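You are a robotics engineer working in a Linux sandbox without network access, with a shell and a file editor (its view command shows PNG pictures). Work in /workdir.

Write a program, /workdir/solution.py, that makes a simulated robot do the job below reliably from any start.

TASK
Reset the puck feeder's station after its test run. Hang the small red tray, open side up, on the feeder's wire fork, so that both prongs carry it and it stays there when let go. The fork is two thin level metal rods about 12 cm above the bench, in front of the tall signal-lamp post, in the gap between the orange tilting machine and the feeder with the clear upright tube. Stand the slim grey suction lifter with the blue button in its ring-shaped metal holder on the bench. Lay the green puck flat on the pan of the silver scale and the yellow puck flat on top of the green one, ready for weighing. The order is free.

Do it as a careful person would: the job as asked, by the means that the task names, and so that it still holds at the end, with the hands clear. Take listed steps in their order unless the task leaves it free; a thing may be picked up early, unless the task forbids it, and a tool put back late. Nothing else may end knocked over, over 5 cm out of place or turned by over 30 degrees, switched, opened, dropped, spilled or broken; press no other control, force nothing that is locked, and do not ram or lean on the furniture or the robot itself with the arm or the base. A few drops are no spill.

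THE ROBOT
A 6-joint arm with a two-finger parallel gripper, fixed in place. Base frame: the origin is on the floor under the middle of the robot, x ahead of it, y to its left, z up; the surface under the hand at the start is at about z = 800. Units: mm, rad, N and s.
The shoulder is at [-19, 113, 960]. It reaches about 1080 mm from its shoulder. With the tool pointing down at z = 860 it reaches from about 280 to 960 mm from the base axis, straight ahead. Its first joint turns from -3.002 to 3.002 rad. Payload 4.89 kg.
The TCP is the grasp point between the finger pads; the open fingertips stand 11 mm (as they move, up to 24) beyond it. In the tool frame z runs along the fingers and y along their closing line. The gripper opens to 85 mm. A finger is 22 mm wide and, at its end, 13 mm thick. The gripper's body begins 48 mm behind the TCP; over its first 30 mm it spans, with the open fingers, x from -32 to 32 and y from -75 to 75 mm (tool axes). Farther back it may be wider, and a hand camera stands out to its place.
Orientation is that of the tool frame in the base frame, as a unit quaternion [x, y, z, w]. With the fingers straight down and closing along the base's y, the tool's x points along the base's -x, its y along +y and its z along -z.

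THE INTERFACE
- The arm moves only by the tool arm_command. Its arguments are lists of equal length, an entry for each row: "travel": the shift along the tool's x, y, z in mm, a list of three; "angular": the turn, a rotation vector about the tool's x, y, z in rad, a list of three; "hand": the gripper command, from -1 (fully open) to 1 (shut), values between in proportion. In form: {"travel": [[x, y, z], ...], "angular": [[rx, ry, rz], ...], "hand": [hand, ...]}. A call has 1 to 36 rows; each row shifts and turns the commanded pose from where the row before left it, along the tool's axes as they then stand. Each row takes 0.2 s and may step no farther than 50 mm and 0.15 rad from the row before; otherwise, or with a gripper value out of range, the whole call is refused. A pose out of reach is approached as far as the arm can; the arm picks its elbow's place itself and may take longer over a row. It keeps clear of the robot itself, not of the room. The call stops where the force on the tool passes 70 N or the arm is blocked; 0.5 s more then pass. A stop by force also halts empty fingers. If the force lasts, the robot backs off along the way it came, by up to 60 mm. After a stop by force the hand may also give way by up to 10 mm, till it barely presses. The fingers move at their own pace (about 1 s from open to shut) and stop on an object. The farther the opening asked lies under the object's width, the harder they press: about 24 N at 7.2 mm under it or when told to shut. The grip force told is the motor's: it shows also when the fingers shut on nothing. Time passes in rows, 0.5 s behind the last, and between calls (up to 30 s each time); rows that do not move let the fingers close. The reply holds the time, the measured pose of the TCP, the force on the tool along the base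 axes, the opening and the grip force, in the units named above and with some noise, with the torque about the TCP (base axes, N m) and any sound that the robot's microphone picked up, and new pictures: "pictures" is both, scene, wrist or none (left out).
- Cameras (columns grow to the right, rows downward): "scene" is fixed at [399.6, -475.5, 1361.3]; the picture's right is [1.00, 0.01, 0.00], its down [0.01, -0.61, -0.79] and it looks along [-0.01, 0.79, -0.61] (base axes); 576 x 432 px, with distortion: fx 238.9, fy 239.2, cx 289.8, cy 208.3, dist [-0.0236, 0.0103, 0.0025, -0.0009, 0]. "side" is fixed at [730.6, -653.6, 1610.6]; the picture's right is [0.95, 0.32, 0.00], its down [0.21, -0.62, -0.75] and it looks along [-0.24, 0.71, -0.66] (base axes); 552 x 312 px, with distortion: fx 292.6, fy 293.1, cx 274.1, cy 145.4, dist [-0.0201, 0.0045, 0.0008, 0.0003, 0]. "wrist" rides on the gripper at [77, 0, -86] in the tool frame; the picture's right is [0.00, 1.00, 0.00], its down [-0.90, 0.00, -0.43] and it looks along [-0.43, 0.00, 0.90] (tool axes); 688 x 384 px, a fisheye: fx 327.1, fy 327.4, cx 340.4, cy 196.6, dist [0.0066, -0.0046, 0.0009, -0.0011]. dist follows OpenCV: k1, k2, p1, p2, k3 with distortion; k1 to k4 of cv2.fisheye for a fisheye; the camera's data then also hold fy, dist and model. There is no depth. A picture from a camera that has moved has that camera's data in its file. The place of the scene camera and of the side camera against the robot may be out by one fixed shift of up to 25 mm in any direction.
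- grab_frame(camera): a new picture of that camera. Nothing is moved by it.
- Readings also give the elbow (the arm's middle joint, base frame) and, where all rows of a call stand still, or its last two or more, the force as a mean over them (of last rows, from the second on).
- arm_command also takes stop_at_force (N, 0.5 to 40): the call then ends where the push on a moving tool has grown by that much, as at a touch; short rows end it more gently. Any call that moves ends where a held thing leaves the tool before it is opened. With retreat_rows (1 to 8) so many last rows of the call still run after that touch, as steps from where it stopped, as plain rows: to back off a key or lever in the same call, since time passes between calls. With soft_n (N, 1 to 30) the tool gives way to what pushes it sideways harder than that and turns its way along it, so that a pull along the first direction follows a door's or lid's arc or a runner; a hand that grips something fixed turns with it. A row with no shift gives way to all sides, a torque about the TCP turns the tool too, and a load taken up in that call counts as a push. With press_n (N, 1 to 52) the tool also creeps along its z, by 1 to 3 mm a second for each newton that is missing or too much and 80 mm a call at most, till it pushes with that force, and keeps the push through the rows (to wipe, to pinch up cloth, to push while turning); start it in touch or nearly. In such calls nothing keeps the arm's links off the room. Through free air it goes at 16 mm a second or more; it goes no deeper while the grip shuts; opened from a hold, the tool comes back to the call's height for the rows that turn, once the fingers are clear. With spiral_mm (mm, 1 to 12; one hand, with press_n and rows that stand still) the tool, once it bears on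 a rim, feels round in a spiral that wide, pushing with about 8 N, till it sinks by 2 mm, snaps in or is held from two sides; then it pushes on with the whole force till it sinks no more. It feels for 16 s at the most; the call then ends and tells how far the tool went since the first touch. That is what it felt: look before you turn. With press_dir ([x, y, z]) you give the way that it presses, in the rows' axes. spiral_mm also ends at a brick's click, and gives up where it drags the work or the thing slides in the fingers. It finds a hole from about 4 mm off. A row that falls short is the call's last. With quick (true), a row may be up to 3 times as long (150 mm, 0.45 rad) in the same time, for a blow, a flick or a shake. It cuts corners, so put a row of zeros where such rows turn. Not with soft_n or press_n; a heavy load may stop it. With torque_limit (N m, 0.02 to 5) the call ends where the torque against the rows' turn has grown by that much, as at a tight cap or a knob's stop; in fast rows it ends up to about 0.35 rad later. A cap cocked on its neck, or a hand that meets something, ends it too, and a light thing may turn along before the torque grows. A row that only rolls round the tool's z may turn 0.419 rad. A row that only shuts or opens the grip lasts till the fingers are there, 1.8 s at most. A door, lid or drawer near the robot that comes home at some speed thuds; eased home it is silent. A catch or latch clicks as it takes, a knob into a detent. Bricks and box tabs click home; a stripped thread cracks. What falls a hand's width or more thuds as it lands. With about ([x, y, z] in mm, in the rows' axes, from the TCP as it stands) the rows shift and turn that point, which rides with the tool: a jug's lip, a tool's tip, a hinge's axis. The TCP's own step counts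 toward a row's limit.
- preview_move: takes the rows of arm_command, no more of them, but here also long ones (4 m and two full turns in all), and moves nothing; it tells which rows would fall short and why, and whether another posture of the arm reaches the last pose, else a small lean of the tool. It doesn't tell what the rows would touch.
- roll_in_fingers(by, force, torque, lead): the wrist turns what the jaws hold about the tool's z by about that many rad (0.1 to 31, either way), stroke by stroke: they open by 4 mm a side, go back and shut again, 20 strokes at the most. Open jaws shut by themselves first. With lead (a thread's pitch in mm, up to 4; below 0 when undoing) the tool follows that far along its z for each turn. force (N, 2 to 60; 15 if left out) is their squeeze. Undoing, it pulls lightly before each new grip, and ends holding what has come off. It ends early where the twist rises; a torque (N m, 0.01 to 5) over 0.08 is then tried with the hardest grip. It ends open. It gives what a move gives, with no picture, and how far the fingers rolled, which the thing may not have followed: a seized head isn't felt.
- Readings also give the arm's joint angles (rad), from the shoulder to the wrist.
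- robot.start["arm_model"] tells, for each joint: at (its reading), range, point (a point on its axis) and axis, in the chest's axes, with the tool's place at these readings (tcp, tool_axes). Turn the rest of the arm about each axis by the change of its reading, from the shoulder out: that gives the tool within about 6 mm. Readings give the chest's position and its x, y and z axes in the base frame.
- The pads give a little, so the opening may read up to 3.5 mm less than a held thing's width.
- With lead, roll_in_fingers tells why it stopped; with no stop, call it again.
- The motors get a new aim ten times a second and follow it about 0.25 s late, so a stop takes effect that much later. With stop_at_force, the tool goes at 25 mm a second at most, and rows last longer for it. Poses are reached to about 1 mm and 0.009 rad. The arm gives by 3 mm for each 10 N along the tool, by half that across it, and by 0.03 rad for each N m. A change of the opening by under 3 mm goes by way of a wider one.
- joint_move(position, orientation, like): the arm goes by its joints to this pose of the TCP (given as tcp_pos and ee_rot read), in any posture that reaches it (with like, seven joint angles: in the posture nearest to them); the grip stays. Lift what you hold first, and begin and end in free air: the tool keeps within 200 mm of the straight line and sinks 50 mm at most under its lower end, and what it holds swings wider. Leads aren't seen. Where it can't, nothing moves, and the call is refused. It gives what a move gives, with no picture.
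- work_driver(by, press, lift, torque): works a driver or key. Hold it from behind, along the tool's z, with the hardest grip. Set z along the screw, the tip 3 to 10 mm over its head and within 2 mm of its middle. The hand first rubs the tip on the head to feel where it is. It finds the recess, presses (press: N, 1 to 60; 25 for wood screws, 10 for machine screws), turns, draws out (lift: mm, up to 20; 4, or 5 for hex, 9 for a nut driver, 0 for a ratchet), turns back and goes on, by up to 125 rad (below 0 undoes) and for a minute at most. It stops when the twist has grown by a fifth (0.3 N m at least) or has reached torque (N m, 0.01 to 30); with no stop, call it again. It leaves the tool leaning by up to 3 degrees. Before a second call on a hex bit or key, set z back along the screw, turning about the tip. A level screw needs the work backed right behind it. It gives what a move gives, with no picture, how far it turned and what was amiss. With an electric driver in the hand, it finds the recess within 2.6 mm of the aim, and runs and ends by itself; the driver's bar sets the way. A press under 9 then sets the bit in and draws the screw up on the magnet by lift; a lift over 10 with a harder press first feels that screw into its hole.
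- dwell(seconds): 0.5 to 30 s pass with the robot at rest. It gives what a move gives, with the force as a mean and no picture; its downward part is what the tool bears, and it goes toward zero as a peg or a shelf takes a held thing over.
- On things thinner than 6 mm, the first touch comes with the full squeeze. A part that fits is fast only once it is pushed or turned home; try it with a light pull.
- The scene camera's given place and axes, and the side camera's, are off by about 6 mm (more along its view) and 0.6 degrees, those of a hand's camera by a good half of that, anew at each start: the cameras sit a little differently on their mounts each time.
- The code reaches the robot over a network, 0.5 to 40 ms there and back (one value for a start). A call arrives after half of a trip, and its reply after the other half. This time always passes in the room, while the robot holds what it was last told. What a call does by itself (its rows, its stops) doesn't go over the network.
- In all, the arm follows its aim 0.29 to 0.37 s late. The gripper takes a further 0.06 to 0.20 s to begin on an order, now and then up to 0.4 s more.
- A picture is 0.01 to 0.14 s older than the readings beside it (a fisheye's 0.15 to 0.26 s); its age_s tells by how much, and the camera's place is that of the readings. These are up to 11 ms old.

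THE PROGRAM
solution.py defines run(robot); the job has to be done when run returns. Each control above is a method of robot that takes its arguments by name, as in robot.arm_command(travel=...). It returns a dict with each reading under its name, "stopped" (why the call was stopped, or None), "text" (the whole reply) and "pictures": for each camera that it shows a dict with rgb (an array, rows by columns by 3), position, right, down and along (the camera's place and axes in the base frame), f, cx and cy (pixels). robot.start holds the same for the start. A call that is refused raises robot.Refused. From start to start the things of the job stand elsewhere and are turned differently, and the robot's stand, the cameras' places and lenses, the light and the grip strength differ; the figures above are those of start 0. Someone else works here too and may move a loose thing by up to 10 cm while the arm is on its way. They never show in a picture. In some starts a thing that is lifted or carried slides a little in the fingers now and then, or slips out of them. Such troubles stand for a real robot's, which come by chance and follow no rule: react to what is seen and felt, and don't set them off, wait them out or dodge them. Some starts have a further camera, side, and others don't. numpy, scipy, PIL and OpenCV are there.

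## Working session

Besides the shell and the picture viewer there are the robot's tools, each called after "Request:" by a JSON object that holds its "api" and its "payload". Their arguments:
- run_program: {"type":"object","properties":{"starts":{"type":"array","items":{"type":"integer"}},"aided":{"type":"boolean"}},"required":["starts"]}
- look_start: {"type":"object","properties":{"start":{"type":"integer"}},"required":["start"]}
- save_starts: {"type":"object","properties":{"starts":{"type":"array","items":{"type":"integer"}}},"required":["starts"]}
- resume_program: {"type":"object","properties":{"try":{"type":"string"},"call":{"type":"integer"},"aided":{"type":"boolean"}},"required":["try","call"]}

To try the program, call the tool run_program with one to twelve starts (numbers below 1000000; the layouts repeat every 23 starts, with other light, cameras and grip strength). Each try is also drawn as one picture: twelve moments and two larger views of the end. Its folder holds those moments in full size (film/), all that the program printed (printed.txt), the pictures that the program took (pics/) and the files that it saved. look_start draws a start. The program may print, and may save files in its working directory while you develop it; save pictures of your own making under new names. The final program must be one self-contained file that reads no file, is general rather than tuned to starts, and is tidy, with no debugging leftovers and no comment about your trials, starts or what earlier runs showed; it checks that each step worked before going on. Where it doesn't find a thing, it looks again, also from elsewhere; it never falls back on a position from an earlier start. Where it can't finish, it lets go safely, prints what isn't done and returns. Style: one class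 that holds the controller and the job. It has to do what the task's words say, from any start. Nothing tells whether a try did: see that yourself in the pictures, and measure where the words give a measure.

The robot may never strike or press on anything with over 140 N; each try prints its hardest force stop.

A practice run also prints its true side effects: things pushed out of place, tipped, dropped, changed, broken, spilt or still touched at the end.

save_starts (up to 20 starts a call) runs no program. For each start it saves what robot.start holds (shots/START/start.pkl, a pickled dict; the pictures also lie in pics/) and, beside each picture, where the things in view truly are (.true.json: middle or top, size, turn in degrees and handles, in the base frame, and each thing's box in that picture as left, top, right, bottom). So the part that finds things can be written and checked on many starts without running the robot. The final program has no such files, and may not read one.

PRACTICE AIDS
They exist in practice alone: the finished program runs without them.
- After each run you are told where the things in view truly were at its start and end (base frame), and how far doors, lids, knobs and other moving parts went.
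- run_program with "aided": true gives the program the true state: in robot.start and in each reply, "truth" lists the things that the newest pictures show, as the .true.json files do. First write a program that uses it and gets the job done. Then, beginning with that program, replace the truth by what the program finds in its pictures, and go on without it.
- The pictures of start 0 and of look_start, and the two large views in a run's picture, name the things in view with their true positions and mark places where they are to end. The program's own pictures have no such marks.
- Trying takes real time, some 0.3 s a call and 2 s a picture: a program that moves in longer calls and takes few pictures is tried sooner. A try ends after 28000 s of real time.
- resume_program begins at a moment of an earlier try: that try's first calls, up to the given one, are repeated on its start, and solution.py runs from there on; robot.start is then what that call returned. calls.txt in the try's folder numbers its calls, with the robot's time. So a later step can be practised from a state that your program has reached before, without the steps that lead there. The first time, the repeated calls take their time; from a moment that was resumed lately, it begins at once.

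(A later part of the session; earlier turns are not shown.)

View /tmp/m182.png

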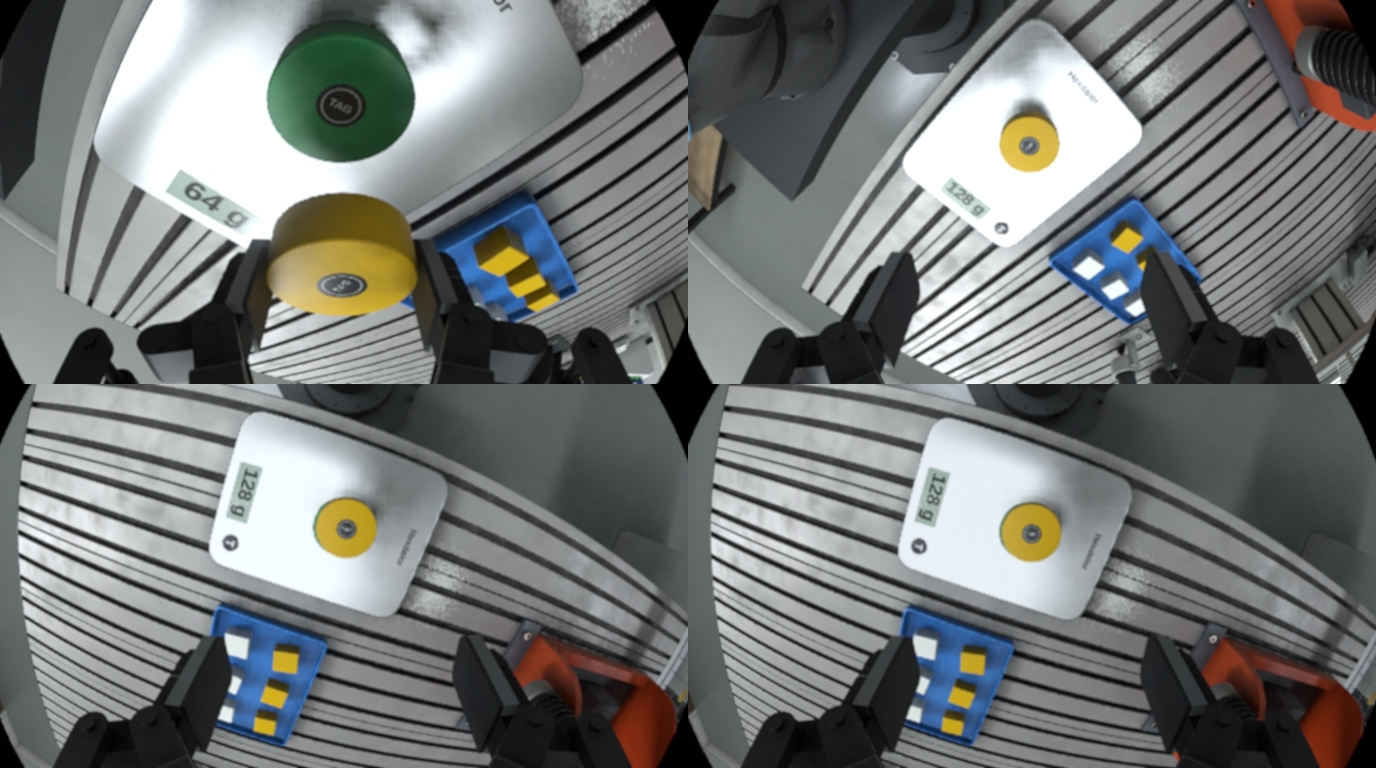

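Request:
{"api": "run_program", "payload": {"starts": [183,184,185,186,187,188,189,190,191,192,193,194], "aided": false}}

```text
start 183: the program ran to its end; ended at 289 s after 245 calls; force stops 0; side effects: none; picture: runs/039_start183/film.png
truly, at the start (base frame, mm): catch tray middle [430.0, 0.0, 817.0], turned 18.0 degrees; tray fork under the feeder outlet top [611.0, 505.0, 925.0], turned 0.0 degrees; suction lifter middle [793.0, -73.0, 864.0], turned -73.0 degrees; lifter holder top [735.0, -270.0, 842.0], turned 0.0 degrees; puck middle [655.0, 8.0, 810.0], turned 123.0 degrees; bench scale pan top [345.0, -203.0, 818.0], turned 0.0 degrees; puck middle [697.0, 168.0, 810.0], turned 37.0 degrees; square block middle [520.0, -211.0, 814.0], turned 11.0 degrees; square block middle [580.0, -211.0, 814.0], turned -3.0 degrees; square block middle [520.0, -273.0, 814.0], turned 5.0 degrees; lifter button middle [793.0, -73.0, 931.0], slid to -0.0 (shut 0.0, open 2.0); square block middle [580.0, -273.0, 814.0], turned -8.0 degrees; square block middle [640.0, -211.0, 814.0], turned 6.0 degrees; block tray middle [580.0, -241.0, 808.0], turned -1.0 degrees; square block middle [640.0, -273.0, 814.0], turned 2.0 degrees; bench scale tare button middle [400.0, -307.0, 819.0], slid to -0.0 (shut 0.0, open 2.0)
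truly, at the end (base frame, mm): catch tray middle [610.0, 501.0, 942.0], turned 4.0 degrees; tray fork under the feeder outlet top [611.0, 505.0, 925.0], turned 0.0 degrees; suction lifter middle [735.0, -269.0, 872.0], turned -73.0 degrees; lifter holder top [735.0, -270.0, 842.0], turned 0.0 degrees; puck middle [346.0, -203.0, 828.0], turned 124.0 degrees; bench scale pan top [345.0, -203.0, 818.0], turned 0.0 degrees; puck middle [345.0, -203.0, 848.0], turned 37.0 degrees; lifter button middle [735.0, -269.0, 939.0], slid to -0.0 (shut 0.0, open 2.0); square block middle [580.0, -211.0, 814.0], turned -3.0 degrees; square block middle [520.0, -211.0, 814.0], turned 11.0 degrees; orange cradle middle [474.0, 369.0, 1057.0], turned to 41.0 degrees (shut -45.0, open 45.0); square block middle [640.0, -211.0, 814.0], turned 6.0 degrees; box middle [966.0, 20.0, 996.0], turned 1.0 degrees; block tray middle [580.0, -241.0, 808.0], turned -1.0 degrees; square block middle [580.0, -273.0, 814.0], turned -8.0 degrees; square block middle [520.0, -273.0, 814.0], turned 5.0 degrees
truly, parts that move: lifter button slides from 0 (shut) to 2 (open) mm: -0 at the start, -0 to -0 on the way, -0 at the end; bench scale tare button slides from 0 (shut) to 2 (open) mm: -0 at the start, -0 to -0 on the way, -0 at the end; orange cradle turns from -45 (shut) to 45 (open) degrees: 41 at the start, 41 to 41 on the way, 41 at the end; pendant feed key slides from 0 (shut) to 2 (open) mm: -0 at the start, -0 to -0 on the way, -0 at the end; scan key slides from 0 (shut) to 2 (open) mm: -0 at the start, -0 to -0 on the way, -0 at the end; mode switch turns from -35 (shut) to 35 (open) degrees: 35 at the start, 35 to 35 on the way, 35 at the end; clear key slides from 0 (shut) to 2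 (open) mm: -0 at the start, -0 to -0 on the way, -0 at the end; pusher slides from 0 (shut) to 78 (open) mm: 0 at the start, 0 to 0 on the way, 0 at the end
done

start 184: the program ran to its end; ended at 377 s after 325 calls; force stops 0; side effects: none; picture: runs/039_start184/film.png
truly, at the start (base frame, mm): catch tray middle [346.0, 27.0, 817.0], turned -52.0 degrees; tray fork under the feeder outlet top [611.0, 505.0, 925.0], turned 0.0 degrees; suction lifter middle [689.0, -114.0, 864.0], turned 88.0 degrees; lifter holder top [735.0, -270.0, 842.0], turned 0.0 degrees; puck middle [806.0, -17.0, 810.0], turned 162.0 degrees; bench scale pan top [345.0, -245.0, 818.0], turned 0.0 degrees; puck middle [799.0, 279.0, 810.0], turned 55.0 degrees; orange cradle middle [474.0, 369.0, 1057.0], turned to 41.0 degrees (shut -45.0, open 45.0); lifter button middle [689.0, -114.0, 931.0], slid to -0.0 (shut 0.0, open 2.0)
truly, at the end (base frame, mm): catch tray middle [611.0, 503.0, 942.0], turned -178.0 degrees; tray fork under the feeder outlet top [611.0, 505.0, 925.0], turned 0.0 degrees; suction lifter middle [736.0, -272.0, 872.0], turned 88.0 degrees; lifter holder top [735.0, -270.0, 842.0], turned 0.0 degrees; puck middle [343.0, -246.0, 828.0], turned 161.0 degrees; bench scale pan top [345.0, -245.0, 818.0], turned 0.0 degrees; puck middle [342.0, -246.0, 848.0], turned 54.0 degrees; lifter button middle [736.0, -272.0, 939.0], slid to -0.0 (shut 0.0, open 2.0); orange cradle middle [474.0, 369.0, 1057.0], turned to 41.0 degrees (shut -45.0, open 45.0); box middle [966.0, 20.0, 996.0], turned 1.0 degrees; square block middle [580.0, -253.0, 814.0], turned -3.0 degrees; square block middle [520.0, -253.0, 814.0], turned 11.0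 degrees; square block middle [640.0, -253.0, 814.0], turned 6.0 degrees
truly, parts that move: orange cradle turns from -45 (shut) to 45 (open) degrees: 41 at the start, 41 to 41 on the way, 41 at the end; lifter button slides from 0 (shut) to 2 (open) mm: -0 at the start, -0 to -0 on the way, -0 at the end; mode switch turns from -35 (shut) to 35 (open) degrees: 35 at the start, 35 to 35 on the way, 35 at the end; bench scale tare button slides from 0 (shut) to 2 (open) mm: -0 at the start, -0 to -0 on the way, -0 at the end; pendant feed key slides from 0 (shut) to 2 (open) mm: -0 at the start, -0 to -0 on the way, -0 at the end; scan key slides from 0 (shut) to 2 (open) mm: -0 at the start, -0 to -0 on the way, -0 at the end; clear key slides from 0 (shut) to 2 (open) mm: -0 at the start, -0 to -0 on the way, -0 at the end; pusher slides from 0 (shut) to 78 (open) mm: 0 at the start, 0 to 0 on the way, 0 at the end
trouble: the fingers missed the tray
done

start 185: the program ran to its end; ended at 331 s after 270 calls; force stops 0; side effects: none; picture: runs/039_start185/film.png
truly, at the start (base frame, mm): catch tray middle [393.0, 383.0, 817.0], turned 167.0 degrees; tray fork under the feeder outlet top [75.0, 789.0, 925.0], turned 45.0 degrees; suction lifter middle [639.0, 488.0, 864.0], turned -55.0 degrees; lifter holder top [711.0, 329.0, 842.0], turned 45.0 degrees; puck middle [545.0, 681.0, 810.0], turned -155.0 degrees; bench scale pan top [406.0, 82.0, 818.0], turned 45.0 degrees; puck middle [444.0, 709.0, 810.0], turned 155.0 degrees; orange cradle middle [74.0, 596.0, 1057.0], turned to 41.0 degrees (shut -45.0, open 45.0)
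truly, at the end (base frame, mm): catch tray middle [78.0, 784.0, 942.0], turned -133.0 degrees; tray fork under the feeder outlet top [75.0, 789.0, 925.0], turned 45.0 degrees; suction lifter middle [712.0, 329.0, 872.0], turned -55.0 degrees; lifter holder top [711.0, 329.0, 842.0], turned 45.0 degrees; puck middle [406.0, 80.0, 828.0], turned -155.0 degrees; bench scale pan top [406.0, 82.0, 818.0], turned 45.0 degrees; puck middle [404.0, 79.0, 848.0], turned 160.0 degrees; lifter button middle [712.0, 329.0, 939.0], slid to -0.0 (shut 0.0, open 2.0); orange cradle middle [74.0, 596.0, 1057.0], turned to 41.0 degrees (shut -45.0, open 45.0); square block middle [578.0, 242.0, 814.0], turned 42.0 degrees; square block middle [535.0, 200.0, 814.0], turned 56.0 degrees; square block middle [620.0, 285.0, 814.0], turned 51.0 degrees; box middle [669.0, 697.0, 996.0], turned 46.0 degrees
truly, parts that move: orange cradle turns from -45 (shut) to 45 (open) degrees: 41 at the start, 41 to 41 on the way, 41 at the end; lifter button slides from 0 (shut) to 2 (open) mm: -0 at the start, -0 to -0 on the way, -0 at the end; pendant feed key slides from 0 (shut) to 2 (open) mm: -0 at the start, -0 to -0 on the way, -0 at the end; scan key slides from 0 (shut) to 2 (open) mm: -0 at the start, -0 to -0 on the way, -0 at the end; mode switch turns from -35 (shut) to 35 (open) degrees: 35 at the start, 35 to 35 on the way, 35 at the end; clear key slides from 0 (shut) to 2 (open) mm: -0 at the start, -0 to -0 on the way, -0 at the end; bench scale tare button slides from 0 (shut) to 2 (open) mm: -0 at the start, -0 to -0 on the way, -0 at the end; pusher slides from 0 (shut) to 78 (open) mm: 0 at the start, 0 to 0 on the way, 0 at the end
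trouble: the yellow puck slipped out of the fingers
done

start 186: the program ran to its end; ended at 326 s after 275 calls; force stops 0; side effects: none; picture: runs/039_start186/film.png
truly, at the start (base frame, mm): catch tray middle [504.0, -85.0, 817.0], turned 105.0 degrees; tray fork under the feeder outlet top [661.0, 455.0, 925.0], turned 0.0 degrees; suction lifter middle [708.0, -209.0, 864.0], turned 88.0 degrees; lifter holder top [785.0, -320.0, 842.0], turned 0.0 degrees; puck middle [761.0, -127.0, 810.0], turned -44.0 degrees; bench scale pan top [395.0, -339.0, 818.0], turned 0.0 degrees; puck middle [755.0, 168.0, 810.0], turned 124.0 degrees; orange cradle middle [524.0, 319.0, 1057.0], turned to 41.0 degrees (shut -45.0, open 45.0)
truly, at the end (base frame, mm): catch tray middle [662.0, 451.0, 942.0], turned -179.0 degrees; tray fork under the feeder outlet top [661.0, 455.0, 925.0], turned 0.0 degrees; suction lifter middle [786.0, -320.0, 872.0], turned 88.0 degrees; lifter holder top [785.0, -320.0, 842.0], turned 0.0 degrees; puck middle [396.0, -341.0, 828.0], turned -44.0 degrees; bench scale pan top [395.0, -339.0, 818.0], turned 0.0 degrees; puck middle [395.0, -342.0, 848.0], turned 124.0 degrees; lifter button middle [786.0, -320.0, 939.0], slid to -0.0 (shut 0.0, open 2.0); orange cradle middle [524.0, 319.0, 1057.0], turned to 41.0 degrees (shut -45.0, open 45.0); box middle [1016.0, -30.0, 996.0], turned 1.0 degrees
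truly, parts that move: orange cradle turns from -45 (shut) to 45 (open) degrees: 41 at the start, 41 to 41 on the way, 41 at the end; lifter button slides from 0 (shut) to 2 (open) mm: -0 at the start, -0 to -0 on the way, -0 at the end; pendant feed key slides from 0 (shut) to 2 (open) mm: -0 at the start, -0 to -0 on the way, -0 at the end; scan key slides from 0 (shut) to 2 (open) mm: -0 at the start, -0 to -0 on the way, -0 at the end; mode switch turns from -35 (shut) to 35 (open) degrees: 35 at the start, 35 to 35 on the way, 35 at the end; clear key slides from 0 (shut) to 2 (open) mm: -0 at the start, -0 to -0 on the way, -0 at the end; bench scale tare button slides from 0 (shut) to 2 (open) mm: -0 at the start, -0 to -0 on the way, -0 at the end; pusher slides from 0 (shut) to 78 (open) mm: 0 at the start, 0 to 0 on the way, 0 at the end
trouble: the fingers missed the tray
done

start 187: the program ran to its end; ended at 358 s after 297 calls; force stops 0; side effects: none; picture: runs/039_start187/film.png
truly, at the start (base frame, mm): catch tray middle [402.0, -209.0, 817.0], turned 91.0 degrees; tray fork under the feeder outlet top [931.0, -75.0, 925.0], turned -45.0 degrees; suction lifter middle [726.0, -408.0, 864.0], turned 85.0 degrees; lifter holder top [471.0, -710.0, 842.0], turned -45.0 degrees; puck middle [776.0, -546.0, 810.0], turned -9.0 degrees; bench scale pan top [285.0, -344.0, 818.0], turned -45.0 degrees; puck middle [818.0, -338.0, 810.0], turned 118.0 degrees; orange cradle middle [738.0, -74.0, 1057.0], turned to 41.0 degrees (shut -45.0, open 45.0); lifter button middle [726.0, -408.0, 931.0], slid to -0.0 (shut 0.0, open 2.0); square block middle [403.0, -474.0, 814.0], turned -34.0 degrees; bench scale middle [272.0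, -357.0, 809.0], turned -45.0 degrees; square block middle [446.0, -516.0, 814.0], turned -48.0 degrees; square block middle [359.0, -517.0, 814.0], turned -40.0 degrees; bench scale tare button middle [250.0, -457.0, 819.0], slid to -0.0 (shut 0.0, open 2.0); block tray middle [424.0, -537.0, 808.0], turned -46.0 degrees; square block middle [488.0, -558.0, 814.0], turned -39.0 degrees
truly, at the end (base frame, mm): catch tray middle [927.0, -75.0, 942.0], turned 137.0 degrees; tray fork under the feeder outlet top [931.0, -75.0, 925.0], turned -45.0 degrees; suction lifter middle [473.0, -711.0, 872.0], turned 86.0 degrees; lifter holder top [471.0, -710.0, 842.0], turned -45.0 degrees; puck middle [285.0, -344.0, 828.0], turned -9.0 degrees; bench scale pan top [285.0, -344.0, 818.0], turned -45.0 degrees; puck middle [286.0, -341.0, 848.0], turned 113.0 degrees; lifter button middle [473.0, -711.0, 939.0], slid to -0.0 (shut 0.0, open 2.0); square block middle [446.0, -516.0, 814.0], turned -48.0 degrees; square block middle [403.0, -474.0, 814.0], turned -34.0 degrees; square block middle [488.0, -558.0, 814.0], turned -39.0 degrees; block tray middle [424.0, -537.0, 808.0], turned -46.0 degrees; square block middle [402.0, -560.0, 814.0], turned -53.0 degrees; orange cradle middle [738.0, -74.0, 1057.0], turned to 41.0 degrees (shut -45.0, open 45.0); square block middle [359.0, -517.0, 814.0], turned -40.0 degrees; square block middle [444.0, -602.0, 814.0], turned -43.0 degrees
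truly, parts that move: orange cradle turns from -45 (shut) to 45 (open) degrees: 41 at the start, 41 to 41 on the way, 41 at the end; lifter button slides from 0 (shut) to 2 (open) mm: -0 at the start, -0 to -0 on the way, -0 at the end; bench scale tare button slides from 0 (shut) to 2 (open) mm: -0 at the start, -0 to -0 on the way, -0 at the end; pendant feed key slides from 0 (shut) to 2 (open) mm: -0 at the start, -0 to -0 on the way, -0 at the end; scan key slides from 0 (shut) to 2 (open) mm: -0 at the start, -0 to -0 on the way, -0 at the end; mode switch turns from -35 (shut) to 35 (open) degrees: 35 at the start, 35 to 35 on the way, 35 at the end; clear key slides from 0 (shut) to 2 (open) mm: -0 at the start, -0 to -0 on the way, -0 at the end; pusher slides from 0 (shut) to 78 (open) mm: 0 at the start, 0 to 0 on the way, 0 at the end
trouble: the green puck slipped out of the fingers
done

start 188: the program ran to its end; ended at 366 s after 319 calls; force stops 0; side effects: none; picture: runs/039_start188/film.png
truly, at the start (base frame, mm): catch tray middle [334.0, -263.0, 817.0], turned 41.0 degrees; tray fork under the feeder outlet top [860.0, -75.0, 925.0], turned -45.0 degrees; suction lifter middle [552.0, -494.0, 864.0], turned -96.0 degrees; lifter holder top [400.0, -711.0, 842.0], turned -45.0 degrees; puck middle [600.0, -648.0, 810.0], turned 75.0 degrees; bench scale pan top [156.0, -402.0, 818.0], turned -45.0 degrees; puck middle [764.0, -447.0, 810.0], turned -162.0 degrees; orange cradle middle [667.0, -74.0, 1057.0], turned to 41.0 degrees (shut -45.0, open 45.0)
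truly, at the end (base frame, mm): catch tray middle [855.0, -79.0, 942.0], turned -43.0 degrees; tray fork under the feeder outlet top [860.0, -75.0, 925.0], turned -45.0 degrees; suction lifter middle [400.0, -711.0, 872.0], turned -93.0 degrees; lifter holder top [400.0, -711.0, 842.0], turned -45.0 degrees; puck middle [156.0, -403.0, 828.0], turned 75.0 degrees; bench scale pan top [156.0, -402.0, 818.0], turned -45.0 degrees; puck middle [155.0, -403.0, 848.0], turned -174.0 degrees; lifter button middle [400.0, -711.0, 939.0], slid to -0.0 (shut 0.0, open 2.0); orange cradle middle [667.0, -74.0, 1057.0], turned to 41.0 degrees (shut -45.0, open 45.0); square block middle [317.0, -574.0, 814.0], turned -48.0 degrees; square block middle [274.0, -532.0, 814.0], turned -34.0 degrees; square block middle [359.0, -617.0, 814.0], turned -39.0 degrees; box middle [768.0, -669.0, 996.0], turned -44.0 degrees; block tray middle [296.0, -595.0, 808.0], turned -46.0 degrees
truly, parts that move: orange cradle turns from -45 (shut) to 45 (open) degrees: 41 at the start, 41 to 41 on the way, 41 at the end; lifter button slides from 0 (shut) to 2 (open) mm: -0 at the start, -0 to -0 on the way, -0 at the end; pendant feed key slides from 0 (shut) to 2 (open) mm: -0 at the start, -0 to -0 on the way, -0 at the end; scan key slides from 0 (shut) to 2 (open) mm: -0 at the start, -0 to -0 on the way, -0 at the end; mode switch turns from -35 (shut) to 35 (open) degrees: 35 at the start, 35 to 35 on the way, 35 at the end; clear key slides from 0 (shut) to 2 (open) mm: -0 at the start, -0 to -0 on the way, -0 at the end; bench scale tare button slides from 0 (shut) to 2 (open) mm: -0 at the start, -0 to -0 on the way, -0 at the end; pusher slides from 0 (shut) to 78 (open) mm: 0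 at the start, 0 to 0 on the way, 0 at the end
trouble: the yellow puck slipped out of the fingers
done

start 189: the program ran to its end; ended at 291 s after 244 calls; force stops 0; side effects: none; picture: runs/039_start189/film.png
truly, at the start (base frame, mm): catch tray middle [567.0, -306.0, 817.0], turned -163.0 degrees; tray fork under the feeder outlet top [931.0, -75.0, 925.0], turned -45.0 degrees; suction lifter middle [710.0, -373.0, 864.0], turned -83.0 degrees; lifter holder top [471.0, -710.0, 842.0], turned -45.0 degrees; puck middle [639.0, -426.0, 810.0], turned 173.0 degrees; bench scale pan top [335.0, -294.0, 818.0], turned -45.0 degrees; puck middle [743.0, -527.0, 810.0], turned 45.0 degrees; bench scale tare button middle [301.0, -406.0, 819.0], slid to -0.0 (shut 0.0, open 2.0); bench scale middle [323.0, -307.0, 809.0], turned -45.0 degrees; square block middle [453.0, -423.0, 814.0], turned -34.0 degrees; square block middle [410.0, -467.0, 814.0], turned -40.0 degrees; lifter button middle [710.0, -373.0, 931.0], slid to -0.0 (shut 0.0, open 2.0)
truly, at the end (base frame, mm): catch tray middle [928.0, -79.0, 942.0], turned 137.0 degrees; tray fork under the feeder outlet top [931.0, -75.0, 925.0], turned -45.0 degrees; suction lifter middle [471.0, -712.0, 872.0], turned -83.0 degrees; lifter holder top [471.0, -710.0, 842.0], turned -45.0 degrees; puck middle [335.0, -294.0, 828.0], turned 173.0 degrees; bench scale pan top [335.0, -294.0, 818.0], turned -45.0 degrees; puck middle [336.0, -294.0, 848.0], turned 45.0 degrees; square block middle [496.0, -466.0, 814.0], turned -48.0 degrees; square block middle [453.0, -423.0, 814.0], turned -34.0 degrees; square block middle [538.0, -508.0, 814.0], turned -39.0 degrees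; lifter button middle [471.0, -712.0, 939.0], slid to -0.0 (shut 0.0, open 2.0); square block middle [452.0, -510.0, 814.0], turned -53.0 degrees; block tray middle [475.0, -487.0, 808.0], turned -46.0 degrees; square block middle [410.0, -467.0, 814.0], turned -40.0 degrees; square block middle [494.0, -552.0, 814.0], turned -43.0 degrees; orange cradle middle [738.0, -74.0, 1057.0], turned to 41.0 degrees (shut -45.0, open 45.0)
truly, parts that move: bench scale tare button slides from 0 (shut) to 2 (open) mm: -0 at the start, -0 to -0 on the way, -0 at the end; lifter button slides from 0 (shut) to 2 (open) mm: -0 at the start, -0 to -0 on the way, -0 at the end; orange cradle turns from -45 (shut) to 45 (open) degrees: 41 at the start, 41 to 41 on the way, 41 at the end; pendant feed key slides from 0 (shut) to 2 (open) mm: -0 at the start, -0 to -0 on the way, -0 at the end; scan key slides from 0 (shut) to 2 (open) mm: -0 at the start, -0 to -0 on the way, -0 at the end; mode switch turns from -35 (shut) to 35 (open) degrees: 35 at the start, 35 to 35 on the way, 35 at the end; clear key slides from 0 (shut) to 2 (open) mm: -0 at the start, -0 to -0 on the way, -0 at the end; stop button cap turns from 0 (shut) to 50 (open) degrees: -0 at the start, -0 to -0 on the way, -0 at the end
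done

start 190: the program ran to its end; ended at 304 s after 259 calls; force stops 0; side effects: none; picture: runs/039_start190/film.png
truly, at the start (base frame, mm): catch tray middle [507.0, 190.0, 817.0], turned -173.0 degrees; tray fork under the feeder outlet top [711.0, 605.0, 925.0], turned 0.0 degrees; suction lifter middle [750.0, 18.0, 864.0], turned -38.0 degrees; lifter holder top [835.0, -170.0, 842.0], turned 0.0 degrees; puck middle [888.0, 93.0, 810.0], turned 54.0 degrees; bench scale pan top [445.0, -113.0, 818.0], turned 0.0 degrees; puck middle [782.0, 273.0, 810.0], turned -144.0 degrees; orange cradle middle [574.0, 469.0, 1057.0], turned to 41.0 degrees (shut -45.0, open 45.0); lifter button middle [750.0, 18.0, 931.0], slid to -0.0 (shut 0.0, open 2.0)
truly, at the end (base frame, mm): catch tray middle [713.0, 599.0, 942.0], turned -178.0 degrees; tray fork under the feeder outlet top [711.0, 605.0, 925.0], turned 0.0 degrees; suction lifter middle [837.0, -171.0, 872.0], turned -39.0 degrees; lifter holder top [835.0, -170.0, 842.0], turned 0.0 degrees; puck middle [445.0, -112.0, 828.0], turned 53.0 degrees; bench scale pan top [445.0, -113.0, 818.0], turned 0.0 degrees; puck middle [444.0, -110.0, 848.0], turned -144.0 degrees; lifter button middle [837.0, -171.0, 939.0], slid to -0.0 (shut 0.0, open 2.0); orange cradle middle [574.0, 469.0, 1057.0], turned to 41.0 degrees (shut -45.0, open 45.0); square block middle [680.0, -121.0, 814.0], turned -3.0 degrees; square block middle [620.0, -121.0, 814.0], turned 11.0 degrees; square block middle [740.0, -121.0, 814.0], turned 6.0 degrees; box middle [1066.0, 120.0, 996.0], turned 1.0 degrees; block tray middle [680.0, -151.0, 808.0], turned -1.0 degrees
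truly, parts that move: orange cradle turns from -45 (shut) to 45 (open) degrees: 41 at the start, 41 to 41 on the way, 41 at the end; lifter button slides from 0 (shut) to 2 (open) mm: -0 at the start, -0 to -0 on the way, -0 at the end; pendant feed key slides from 0 (shut) to 2 (open) mm: -0 at the start, -0 to -0 on the way, -0 at the end; scan key slides from 0 (shut) to 2 (open) mm: -0 at the start, -0 to -0 on the way, -0 at the end; mode switch turns from -35 (shut) to 35 (open) degrees: 35 at the start, 35 to 35 on the way, 35 at the end; clear key slides from 0 (shut) to 2 (open) mm: -0 at the start, -0 to -0 on the way, -0 at the end; bench scale tare button slides from 0 (shut) to 2 (open) mm: -0 at the start, -0 to -0 on the way, -0 at the end; pusher slides from 0 (shut) to 78 (open) mm: 0 at the start, 0 to 0 on the way, 0 at the end
done

start 191: the program ran to its end; ended at 368 s after 315 calls; force stops 0; side effects: none; picture: runs/039_start191/film.png
truly, at the start (base frame, mm): catch tray middle [364.0, -269.0, 817.0], turned 23.0 degrees; tray fork under the feeder outlet top [860.0, -145.0, 925.0], turned -45.0 degrees; suction lifter middle [643.0, -705.0, 864.0], turned 32.0 degrees; lifter holder top [400.0, -781.0, 842.0], turned -45.0 degrees; puck middle [570.0, -611.0, 810.0], turned 115.0 degrees; bench scale pan top [168.0, -411.0, 818.0], turned -45.0 degrees; puck middle [780.0, -515.0, 810.0], turned -79.0 degrees; square block middle [286.0, -540.0, 814.0], turned -34.0 degrees; bench scale middle [155.0, -423.0, 809.0], turned -45.0 degrees; square block middle [328.0, -583.0, 814.0], turned -48.0 degrees; square block middle [242.0, -584.0, 814.0], turned -40.0 degrees; bench scale tare button middle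 [133.0, -523.0, 819.0], slid to -0.0 (shut 0.0, open 2.0); block tray middle [307.0, -604.0, 808.0], turned -46.0 degrees; square block middle [285.0, -626.0, 814.0], turned -53.0 degrees; square block middle [371.0, -625.0, 814.0], turned -39.0 degrees; square block middle [327.0, -669.0, 814.0], turned -43.0 degrees
truly, at the end (base frame, mm): catch tray middle [856.0, -147.0, 942.0], turned -43.0 degrees; tray fork under the feeder outlet top [860.0, -145.0, 925.0], turned -45.0 degrees; suction lifter middle [402.0, -782.0, 872.0], turned 32.0 degrees; lifter holder top [400.0, -781.0, 842.0], turned -45.0 degrees; puck middle [168.0, -411.0, 828.0], turned 113.0 degrees; bench scale pan top [168.0, -411.0, 818.0], turned -45.0 degrees; puck middle [168.0, -411.0, 848.0], turned -20.0 degrees; lifter button middle [402.0, -782.0, 939.0], slid to -0.0 (shut 0.0, open 2.0); square block middle [328.0, -583.0, 814.0], turned -48.0 degrees; square block middle [371.0, -625.0, 814.0], turned -39.0 degrees; square block middle [286.0, -540.0, 814.0], turned -34.0 degrees; orange cradle middle [667.0, -145.0, 1057.0], turned to 41.0 degrees (shut -45.0, open 45.0); block tray middle [307.0, -604.0, 808.0], turned -46.0 degrees; square block middle [285.0, -626.0, 814.0], turned -53.0 degrees; square block middle [327.0, -669.0, 814.0], turned -43.0 degrees; square block middle [242.0, -584.0, 814.0], turned -40.0 degrees
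truly, parts that move: bench scale tare button slides from 0 (shut) to 2 (open) mm: -0 at the start, -0 to -0 on the way, -0 at the end; orange cradle turns from -45 (shut) to 45 (open) degrees: 41 at the start, 41 to 41 on the way, 41 at the end; lifter button slides from 0 (shut) to 2 (open) mm: -0 at the start, -0 to -0 on the way, -0 at the end; pendant feed key slides from 0 (shut) to 2 (open) mm: -0 at the start, -0 to -0 on the way, -0 at the end; scan key slides from 0 (shut) to 2 (open) mm: -0 at the start, -0 to -0 on the way, -0 at the end; clear key slides from 0 (shut) to 2 (open) mm: -0 at the start, -0 to -0 on the way, -0 at the end; mode switch turns from -35 (shut) to 35 (open) degrees: 35 at the start, 35 to 35 on the way, 35 at the end; stop button cap turns from 0 (shut) to 50 (open) degrees: -0 at the start, -0 to -0 on the way, -0 at the end
trouble: the green puck slipped out of the fingers
done

start 192: the program ran to its end; ended at 352 s after 301 calls; force stops 0; side effects: none; picture: runs/039_start192/film.png
truly, at the start (base frame, mm): catch tray middle [577.0, 111.0, 817.0], turned 177.0 degrees; tray fork under the feeder outlet top [661.0, 555.0, 925.0], turned 0.0 degrees; suction lifter middle [775.0, -64.0, 864.0], turned 110.0 degrees; lifter holder top [785.0, -220.0, 842.0], turned 0.0 degrees; puck middle [867.0, -37.0, 810.0], turned -152.0 degrees; bench scale pan top [395.0, -67.0, 818.0], turned 0.0 degrees; puck middle [764.0, 313.0, 810.0], turned -4.0 degrees; orange cradle middle [524.0, 419.0, 1057.0], turned to 41.0 degrees (shut -45.0, open 45.0)
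truly, at the end (base frame, mm): catch tray middle [661.0, 550.0, 942.0], turned -176.0 degrees; tray fork under the feeder outlet top [661.0, 555.0, 925.0], turned 0.0 degrees; suction lifter middle [786.0, -222.0, 872.0], turned 110.0 degrees; lifter holder top [785.0, -220.0, 842.0], turned 0.0 degrees; puck middle [394.0, -67.0, 828.0], turned -152.0 degrees; bench scale pan top [395.0, -67.0, 818.0], turned 0.0 degrees; puck middle [392.0, -66.0, 848.0], turned -5.0 degrees; square block middle [630.0, -75.0, 814.0], turned -3.0 degrees; square block middle [570.0, -75.0, 814.0], turned 11.0 degrees; lifter button middle [786.0, -222.0, 939.0], slid to -0.0 (shut 0.0, open 2.0); square block middle [690.0, -75.0, 814.0], turned 6.0 degrees; block tray middle [630.0, -105.0, 808.0], turned -1.0 degrees; square block middle [630.0, -137.0, 814.0], turned -8.0 degrees; square block middle [570.0, -137.0, 814.0], turned 5.0 degrees; square block middle [690.0, -137.0, 814.0], turned 2.0 degrees; orange cradle middle [524.0, 419.0, 1057.0], turned to 41.0 degrees (shut -45.0, open 45.0)
truly, parts that move: orange cradle turns from -45 (shut) to 45 (open) degrees: 41 at the start, 41 to 41 on the way, 41 at the end; lifter button slides from 0 (shut) to 2 (open) mm: -0 at the start, -0 to -0 on the way, -0 at the end; bench scale tare button slides from 0 (shut) to 2 (open) mm: -0 at the start, -0 to -0 on the way, -0 at the end; pendant feed key slides from 0 (shut) to 2 (open) mm: -0 at the start, -0 to -0 on the way, -0 at the end; scan key slides from 0 (shut) to 2 (open) mm: -0 at the start, -0 to -0 on the way, -0 at the end; mode switch turns from -35 (shut) to 35 (open) degrees: 35 at the start, 35 to 35 on the way, 35 at the end; clear key slides from 0 (shut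) to 2 (open) mm: -0 at the start, -0 to -0 on the way, -0 at the end; pusher slides from 0 (shut) to 78 (open) mm: 0 at the start, 0 to 0 on the way, 0 at the end
trouble: the tray slipped out of the fingers
trouble: the tray slipped out of the fingers
done

start 193: the program ran to its end; ended at 278 s after 240 calls; force stops 0; side effects: none; picture: runs/039_start193/film.png
truly, at the start (base frame, mm): catch tray middle [674.0, 164.0, 817.0], turned -30.0 degrees; tray fork under the feeder outlet top [661.0, 555.0, 925.0], turned 0.0 degrees; suction lifter middle [892.0, -69.0, 864.0], turned -136.0 degrees; lifter holder top [785.0, -220.0, 842.0], turned 0.0 degrees; puck middle [792.0, 202.0, 810.0], turned 120.0 degrees; bench scale pan top [395.0, -88.0, 818.0], turned 0.0 degrees; puck middle [788.0, 307.0, 810.0], turned 7.0 degrees; bench scale tare button middle [450.0, -192.0, 819.0], slid to -0.0 (shut 0.0, open 2.0)
truly, at the end (base frame, mm): catch tray middle [661.0, 551.0, 942.0], turned 2.0 degrees; tray fork under the feeder outlet top [661.0, 555.0, 925.0], turned 0.0 degrees; suction lifter middle [785.0, -221.0, 872.0], turned -136.0 degrees; lifter holder top [785.0, -220.0, 842.0], turned 0.0 degrees; puck middle [395.0, -88.0, 828.0], turned 120.0 degrees; bench scale pan top [395.0, -88.0, 818.0], turned 0.0 degrees; puck middle [395.0, -87.0, 848.0], turned 7.0 degrees; lifter button middle [785.0, -221.0, 939.0], slid to -0.0 (shut 0.0, open 2.0); square block middle [630.0, -96.0, 814.0], turned -3.0 degrees; square block middle [570.0, -96.0, 814.0], turned 11.0 degrees; square block middle [690.0, -96.0, 814.0], turned 6.0 degrees; block tray middle [630.0, -126.0, 808.0], turned -1.0 degrees; square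 block middle [630.0, -158.0, 814.0], turned -8.0 degrees; square block middle [570.0, -158.0, 814.0], turned 5.0 degrees; orange cradle middle [524.0, 419.0, 1057.0], turned to 41.0 degrees (shut -45.0, open 45.0); square block middle [690.0, -158.0, 814.0], turned 2.0 degrees
truly, parts that move: bench scale tare button slides from 0 (shut) to 2 (open) mm: -0 at the start, -0 to -0 on the way, -0 at the end; orange cradle turns from -45 (shut) to 45 (open) degrees: 41 at the start, 41 to 41 on the way, 41 at the end; lifter button slides from 0 (shut) to 2 (open) mm: -0 at the start, -0 to -0 on the way, -0 at the end; pendant feed key slides from 0 (shut) to 2 (open) mm: -0 at the start, -0 to -0 on the way, -0 at the end; scan key slides from 0 (shut) to 2 (open) mm: -0 at the start, -0 to -0 on the way, -0 at the end; mode switch turns from -35 (shut) to 35 (open) degrees: 35 at the start, 35 to 35 on the way, 35 at the end; clear key slides from 0 (shut) to 2 (open) mm: -0 at the start, -0 to -0 on the way, -0 at the end; pusher slides from 0 (shut) to 78 (open) mm: 0 at the start, 0 to 0 on the way, 0 at the end
done

start 194: the program ran to its end; ended at 296 s after 243 calls; force stops 0; side effects: none; picture: runs/039_start194/film.png
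truly, at the start (base frame, mm): catch tray middle [481.0, 57.0, 817.0], turned -55.0 degrees; tray fork under the feeder outlet top [611.0, 505.0, 925.0], turned 0.0 degrees; suction lifter middle [859.0, 53.0, 864.0], turned 15.0 degrees; lifter holder top [735.0, -270.0, 842.0], turned 0.0 degrees; puck middle [664.0, 15.0, 810.0], turned -87.0 degrees; bench scale pan top [345.0, -141.0, 818.0], turned 0.0 degrees; puck middle [815.0, 170.0, 810.0], turned 29.0 degrees; lifter button middle [859.0, 53.0, 931.0], slid to -0.0 (shut 0.0, open 2.0); square block middle [580.0, -149.0, 814.0], turned -3.0 degrees; square block middle [640.0, -149.0, 814.0], turned 6.0 degrees; square block middle [520.0, -149.0, 814.0], turned 11.0 degrees; block tray middle [580.0, -179.0, 808.0], turned -1.0 degrees; square block middle [580.0, -211.0, 814.0], turned -8.0 degrees; square block middle [640.0, -211.0, 814.0], turned 2.0 degrees; square block middle [520.0, -211.0, 814.0], turned 5.0 degrees; box middle [966.0, 20.0, 996.0], turned 1.0 degrees
truly, at the end (base frame, mm): catch tray middle [611.0, 502.0, 942.0], turned 2.0 degrees; tray fork under the feeder outlet top [611.0, 505.0, 925.0], turned 0.0 degrees; suction lifter middle [736.0, -272.0, 872.0], turned 15.0 degrees; lifter holder top [735.0, -270.0, 842.0], turned 0.0 degrees; puck middle [344.0, -142.0, 828.0], turned -87.0 degrees; bench scale pan top [345.0, -141.0, 818.0], turned 0.0 degrees; puck middle [342.0, -143.0, 848.0], turned 29.0 degrees; lifter button middle [736.0, -272.0, 939.0], slid to -0.0 (shut 0.0, open 2.0); square block middle [580.0, -149.0, 814.0], turned -3.0 degrees; square block middle [520.0, -149.0, 814.0], turned 11.0 degrees; square block middle [640.0, -149.0, 814.0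], turned 6.0 degrees; block tray middle [580.0, -179.0, 808.0], turned -1.0 degrees; square block middle [580.0, -211.0, 814.0], turned -8.0 degrees; orange cradle middle [474.0, 369.0, 1057.0], turned to 41.0 degrees (shut -45.0, open 45.0); square block middle [520.0, -211.0, 814.0], turned 5.0 degrees; square block middle [640.0, -211.0, 814.0], turned 2.0 degrees
truly, parts that move: lifter button slides from 0 (shut) to 2 (open) mm: -0 at the start, -0 to -0 on the way, -0 at the end; orange cradle turns from -45 (shut) to 45 (open) degrees: 41 at the start, 41 to 41 on the way, 41 at the end; bench scale tare button slides from 0 (shut) to 2 (open) mm: -0 at the start, -0 to -0 on the way, -0 at the end; pendant feed key slides from 0 (shut) to 2 (open) mm: -0 at the start, -0 to -0 on the way, -0 at the end; scan key slides from 0 (shut) to 2 (open) mm: -0 at the start, -0 to -0 on the way, -0 at the end; mode switch turns from -35 (shut) to 35 (open) degrees: 35 at the start, 35 to 35 on the way, 35 at the end; clear key slides from 0 (shut) to 2 (open) mm: -0 at the start, -0 to -0 on the way, -0 at the end; pusher slides from 0 (shut) to 78 (open) mm: 0 at the start, 0 to 0 on the way, 0 at the end
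done
```

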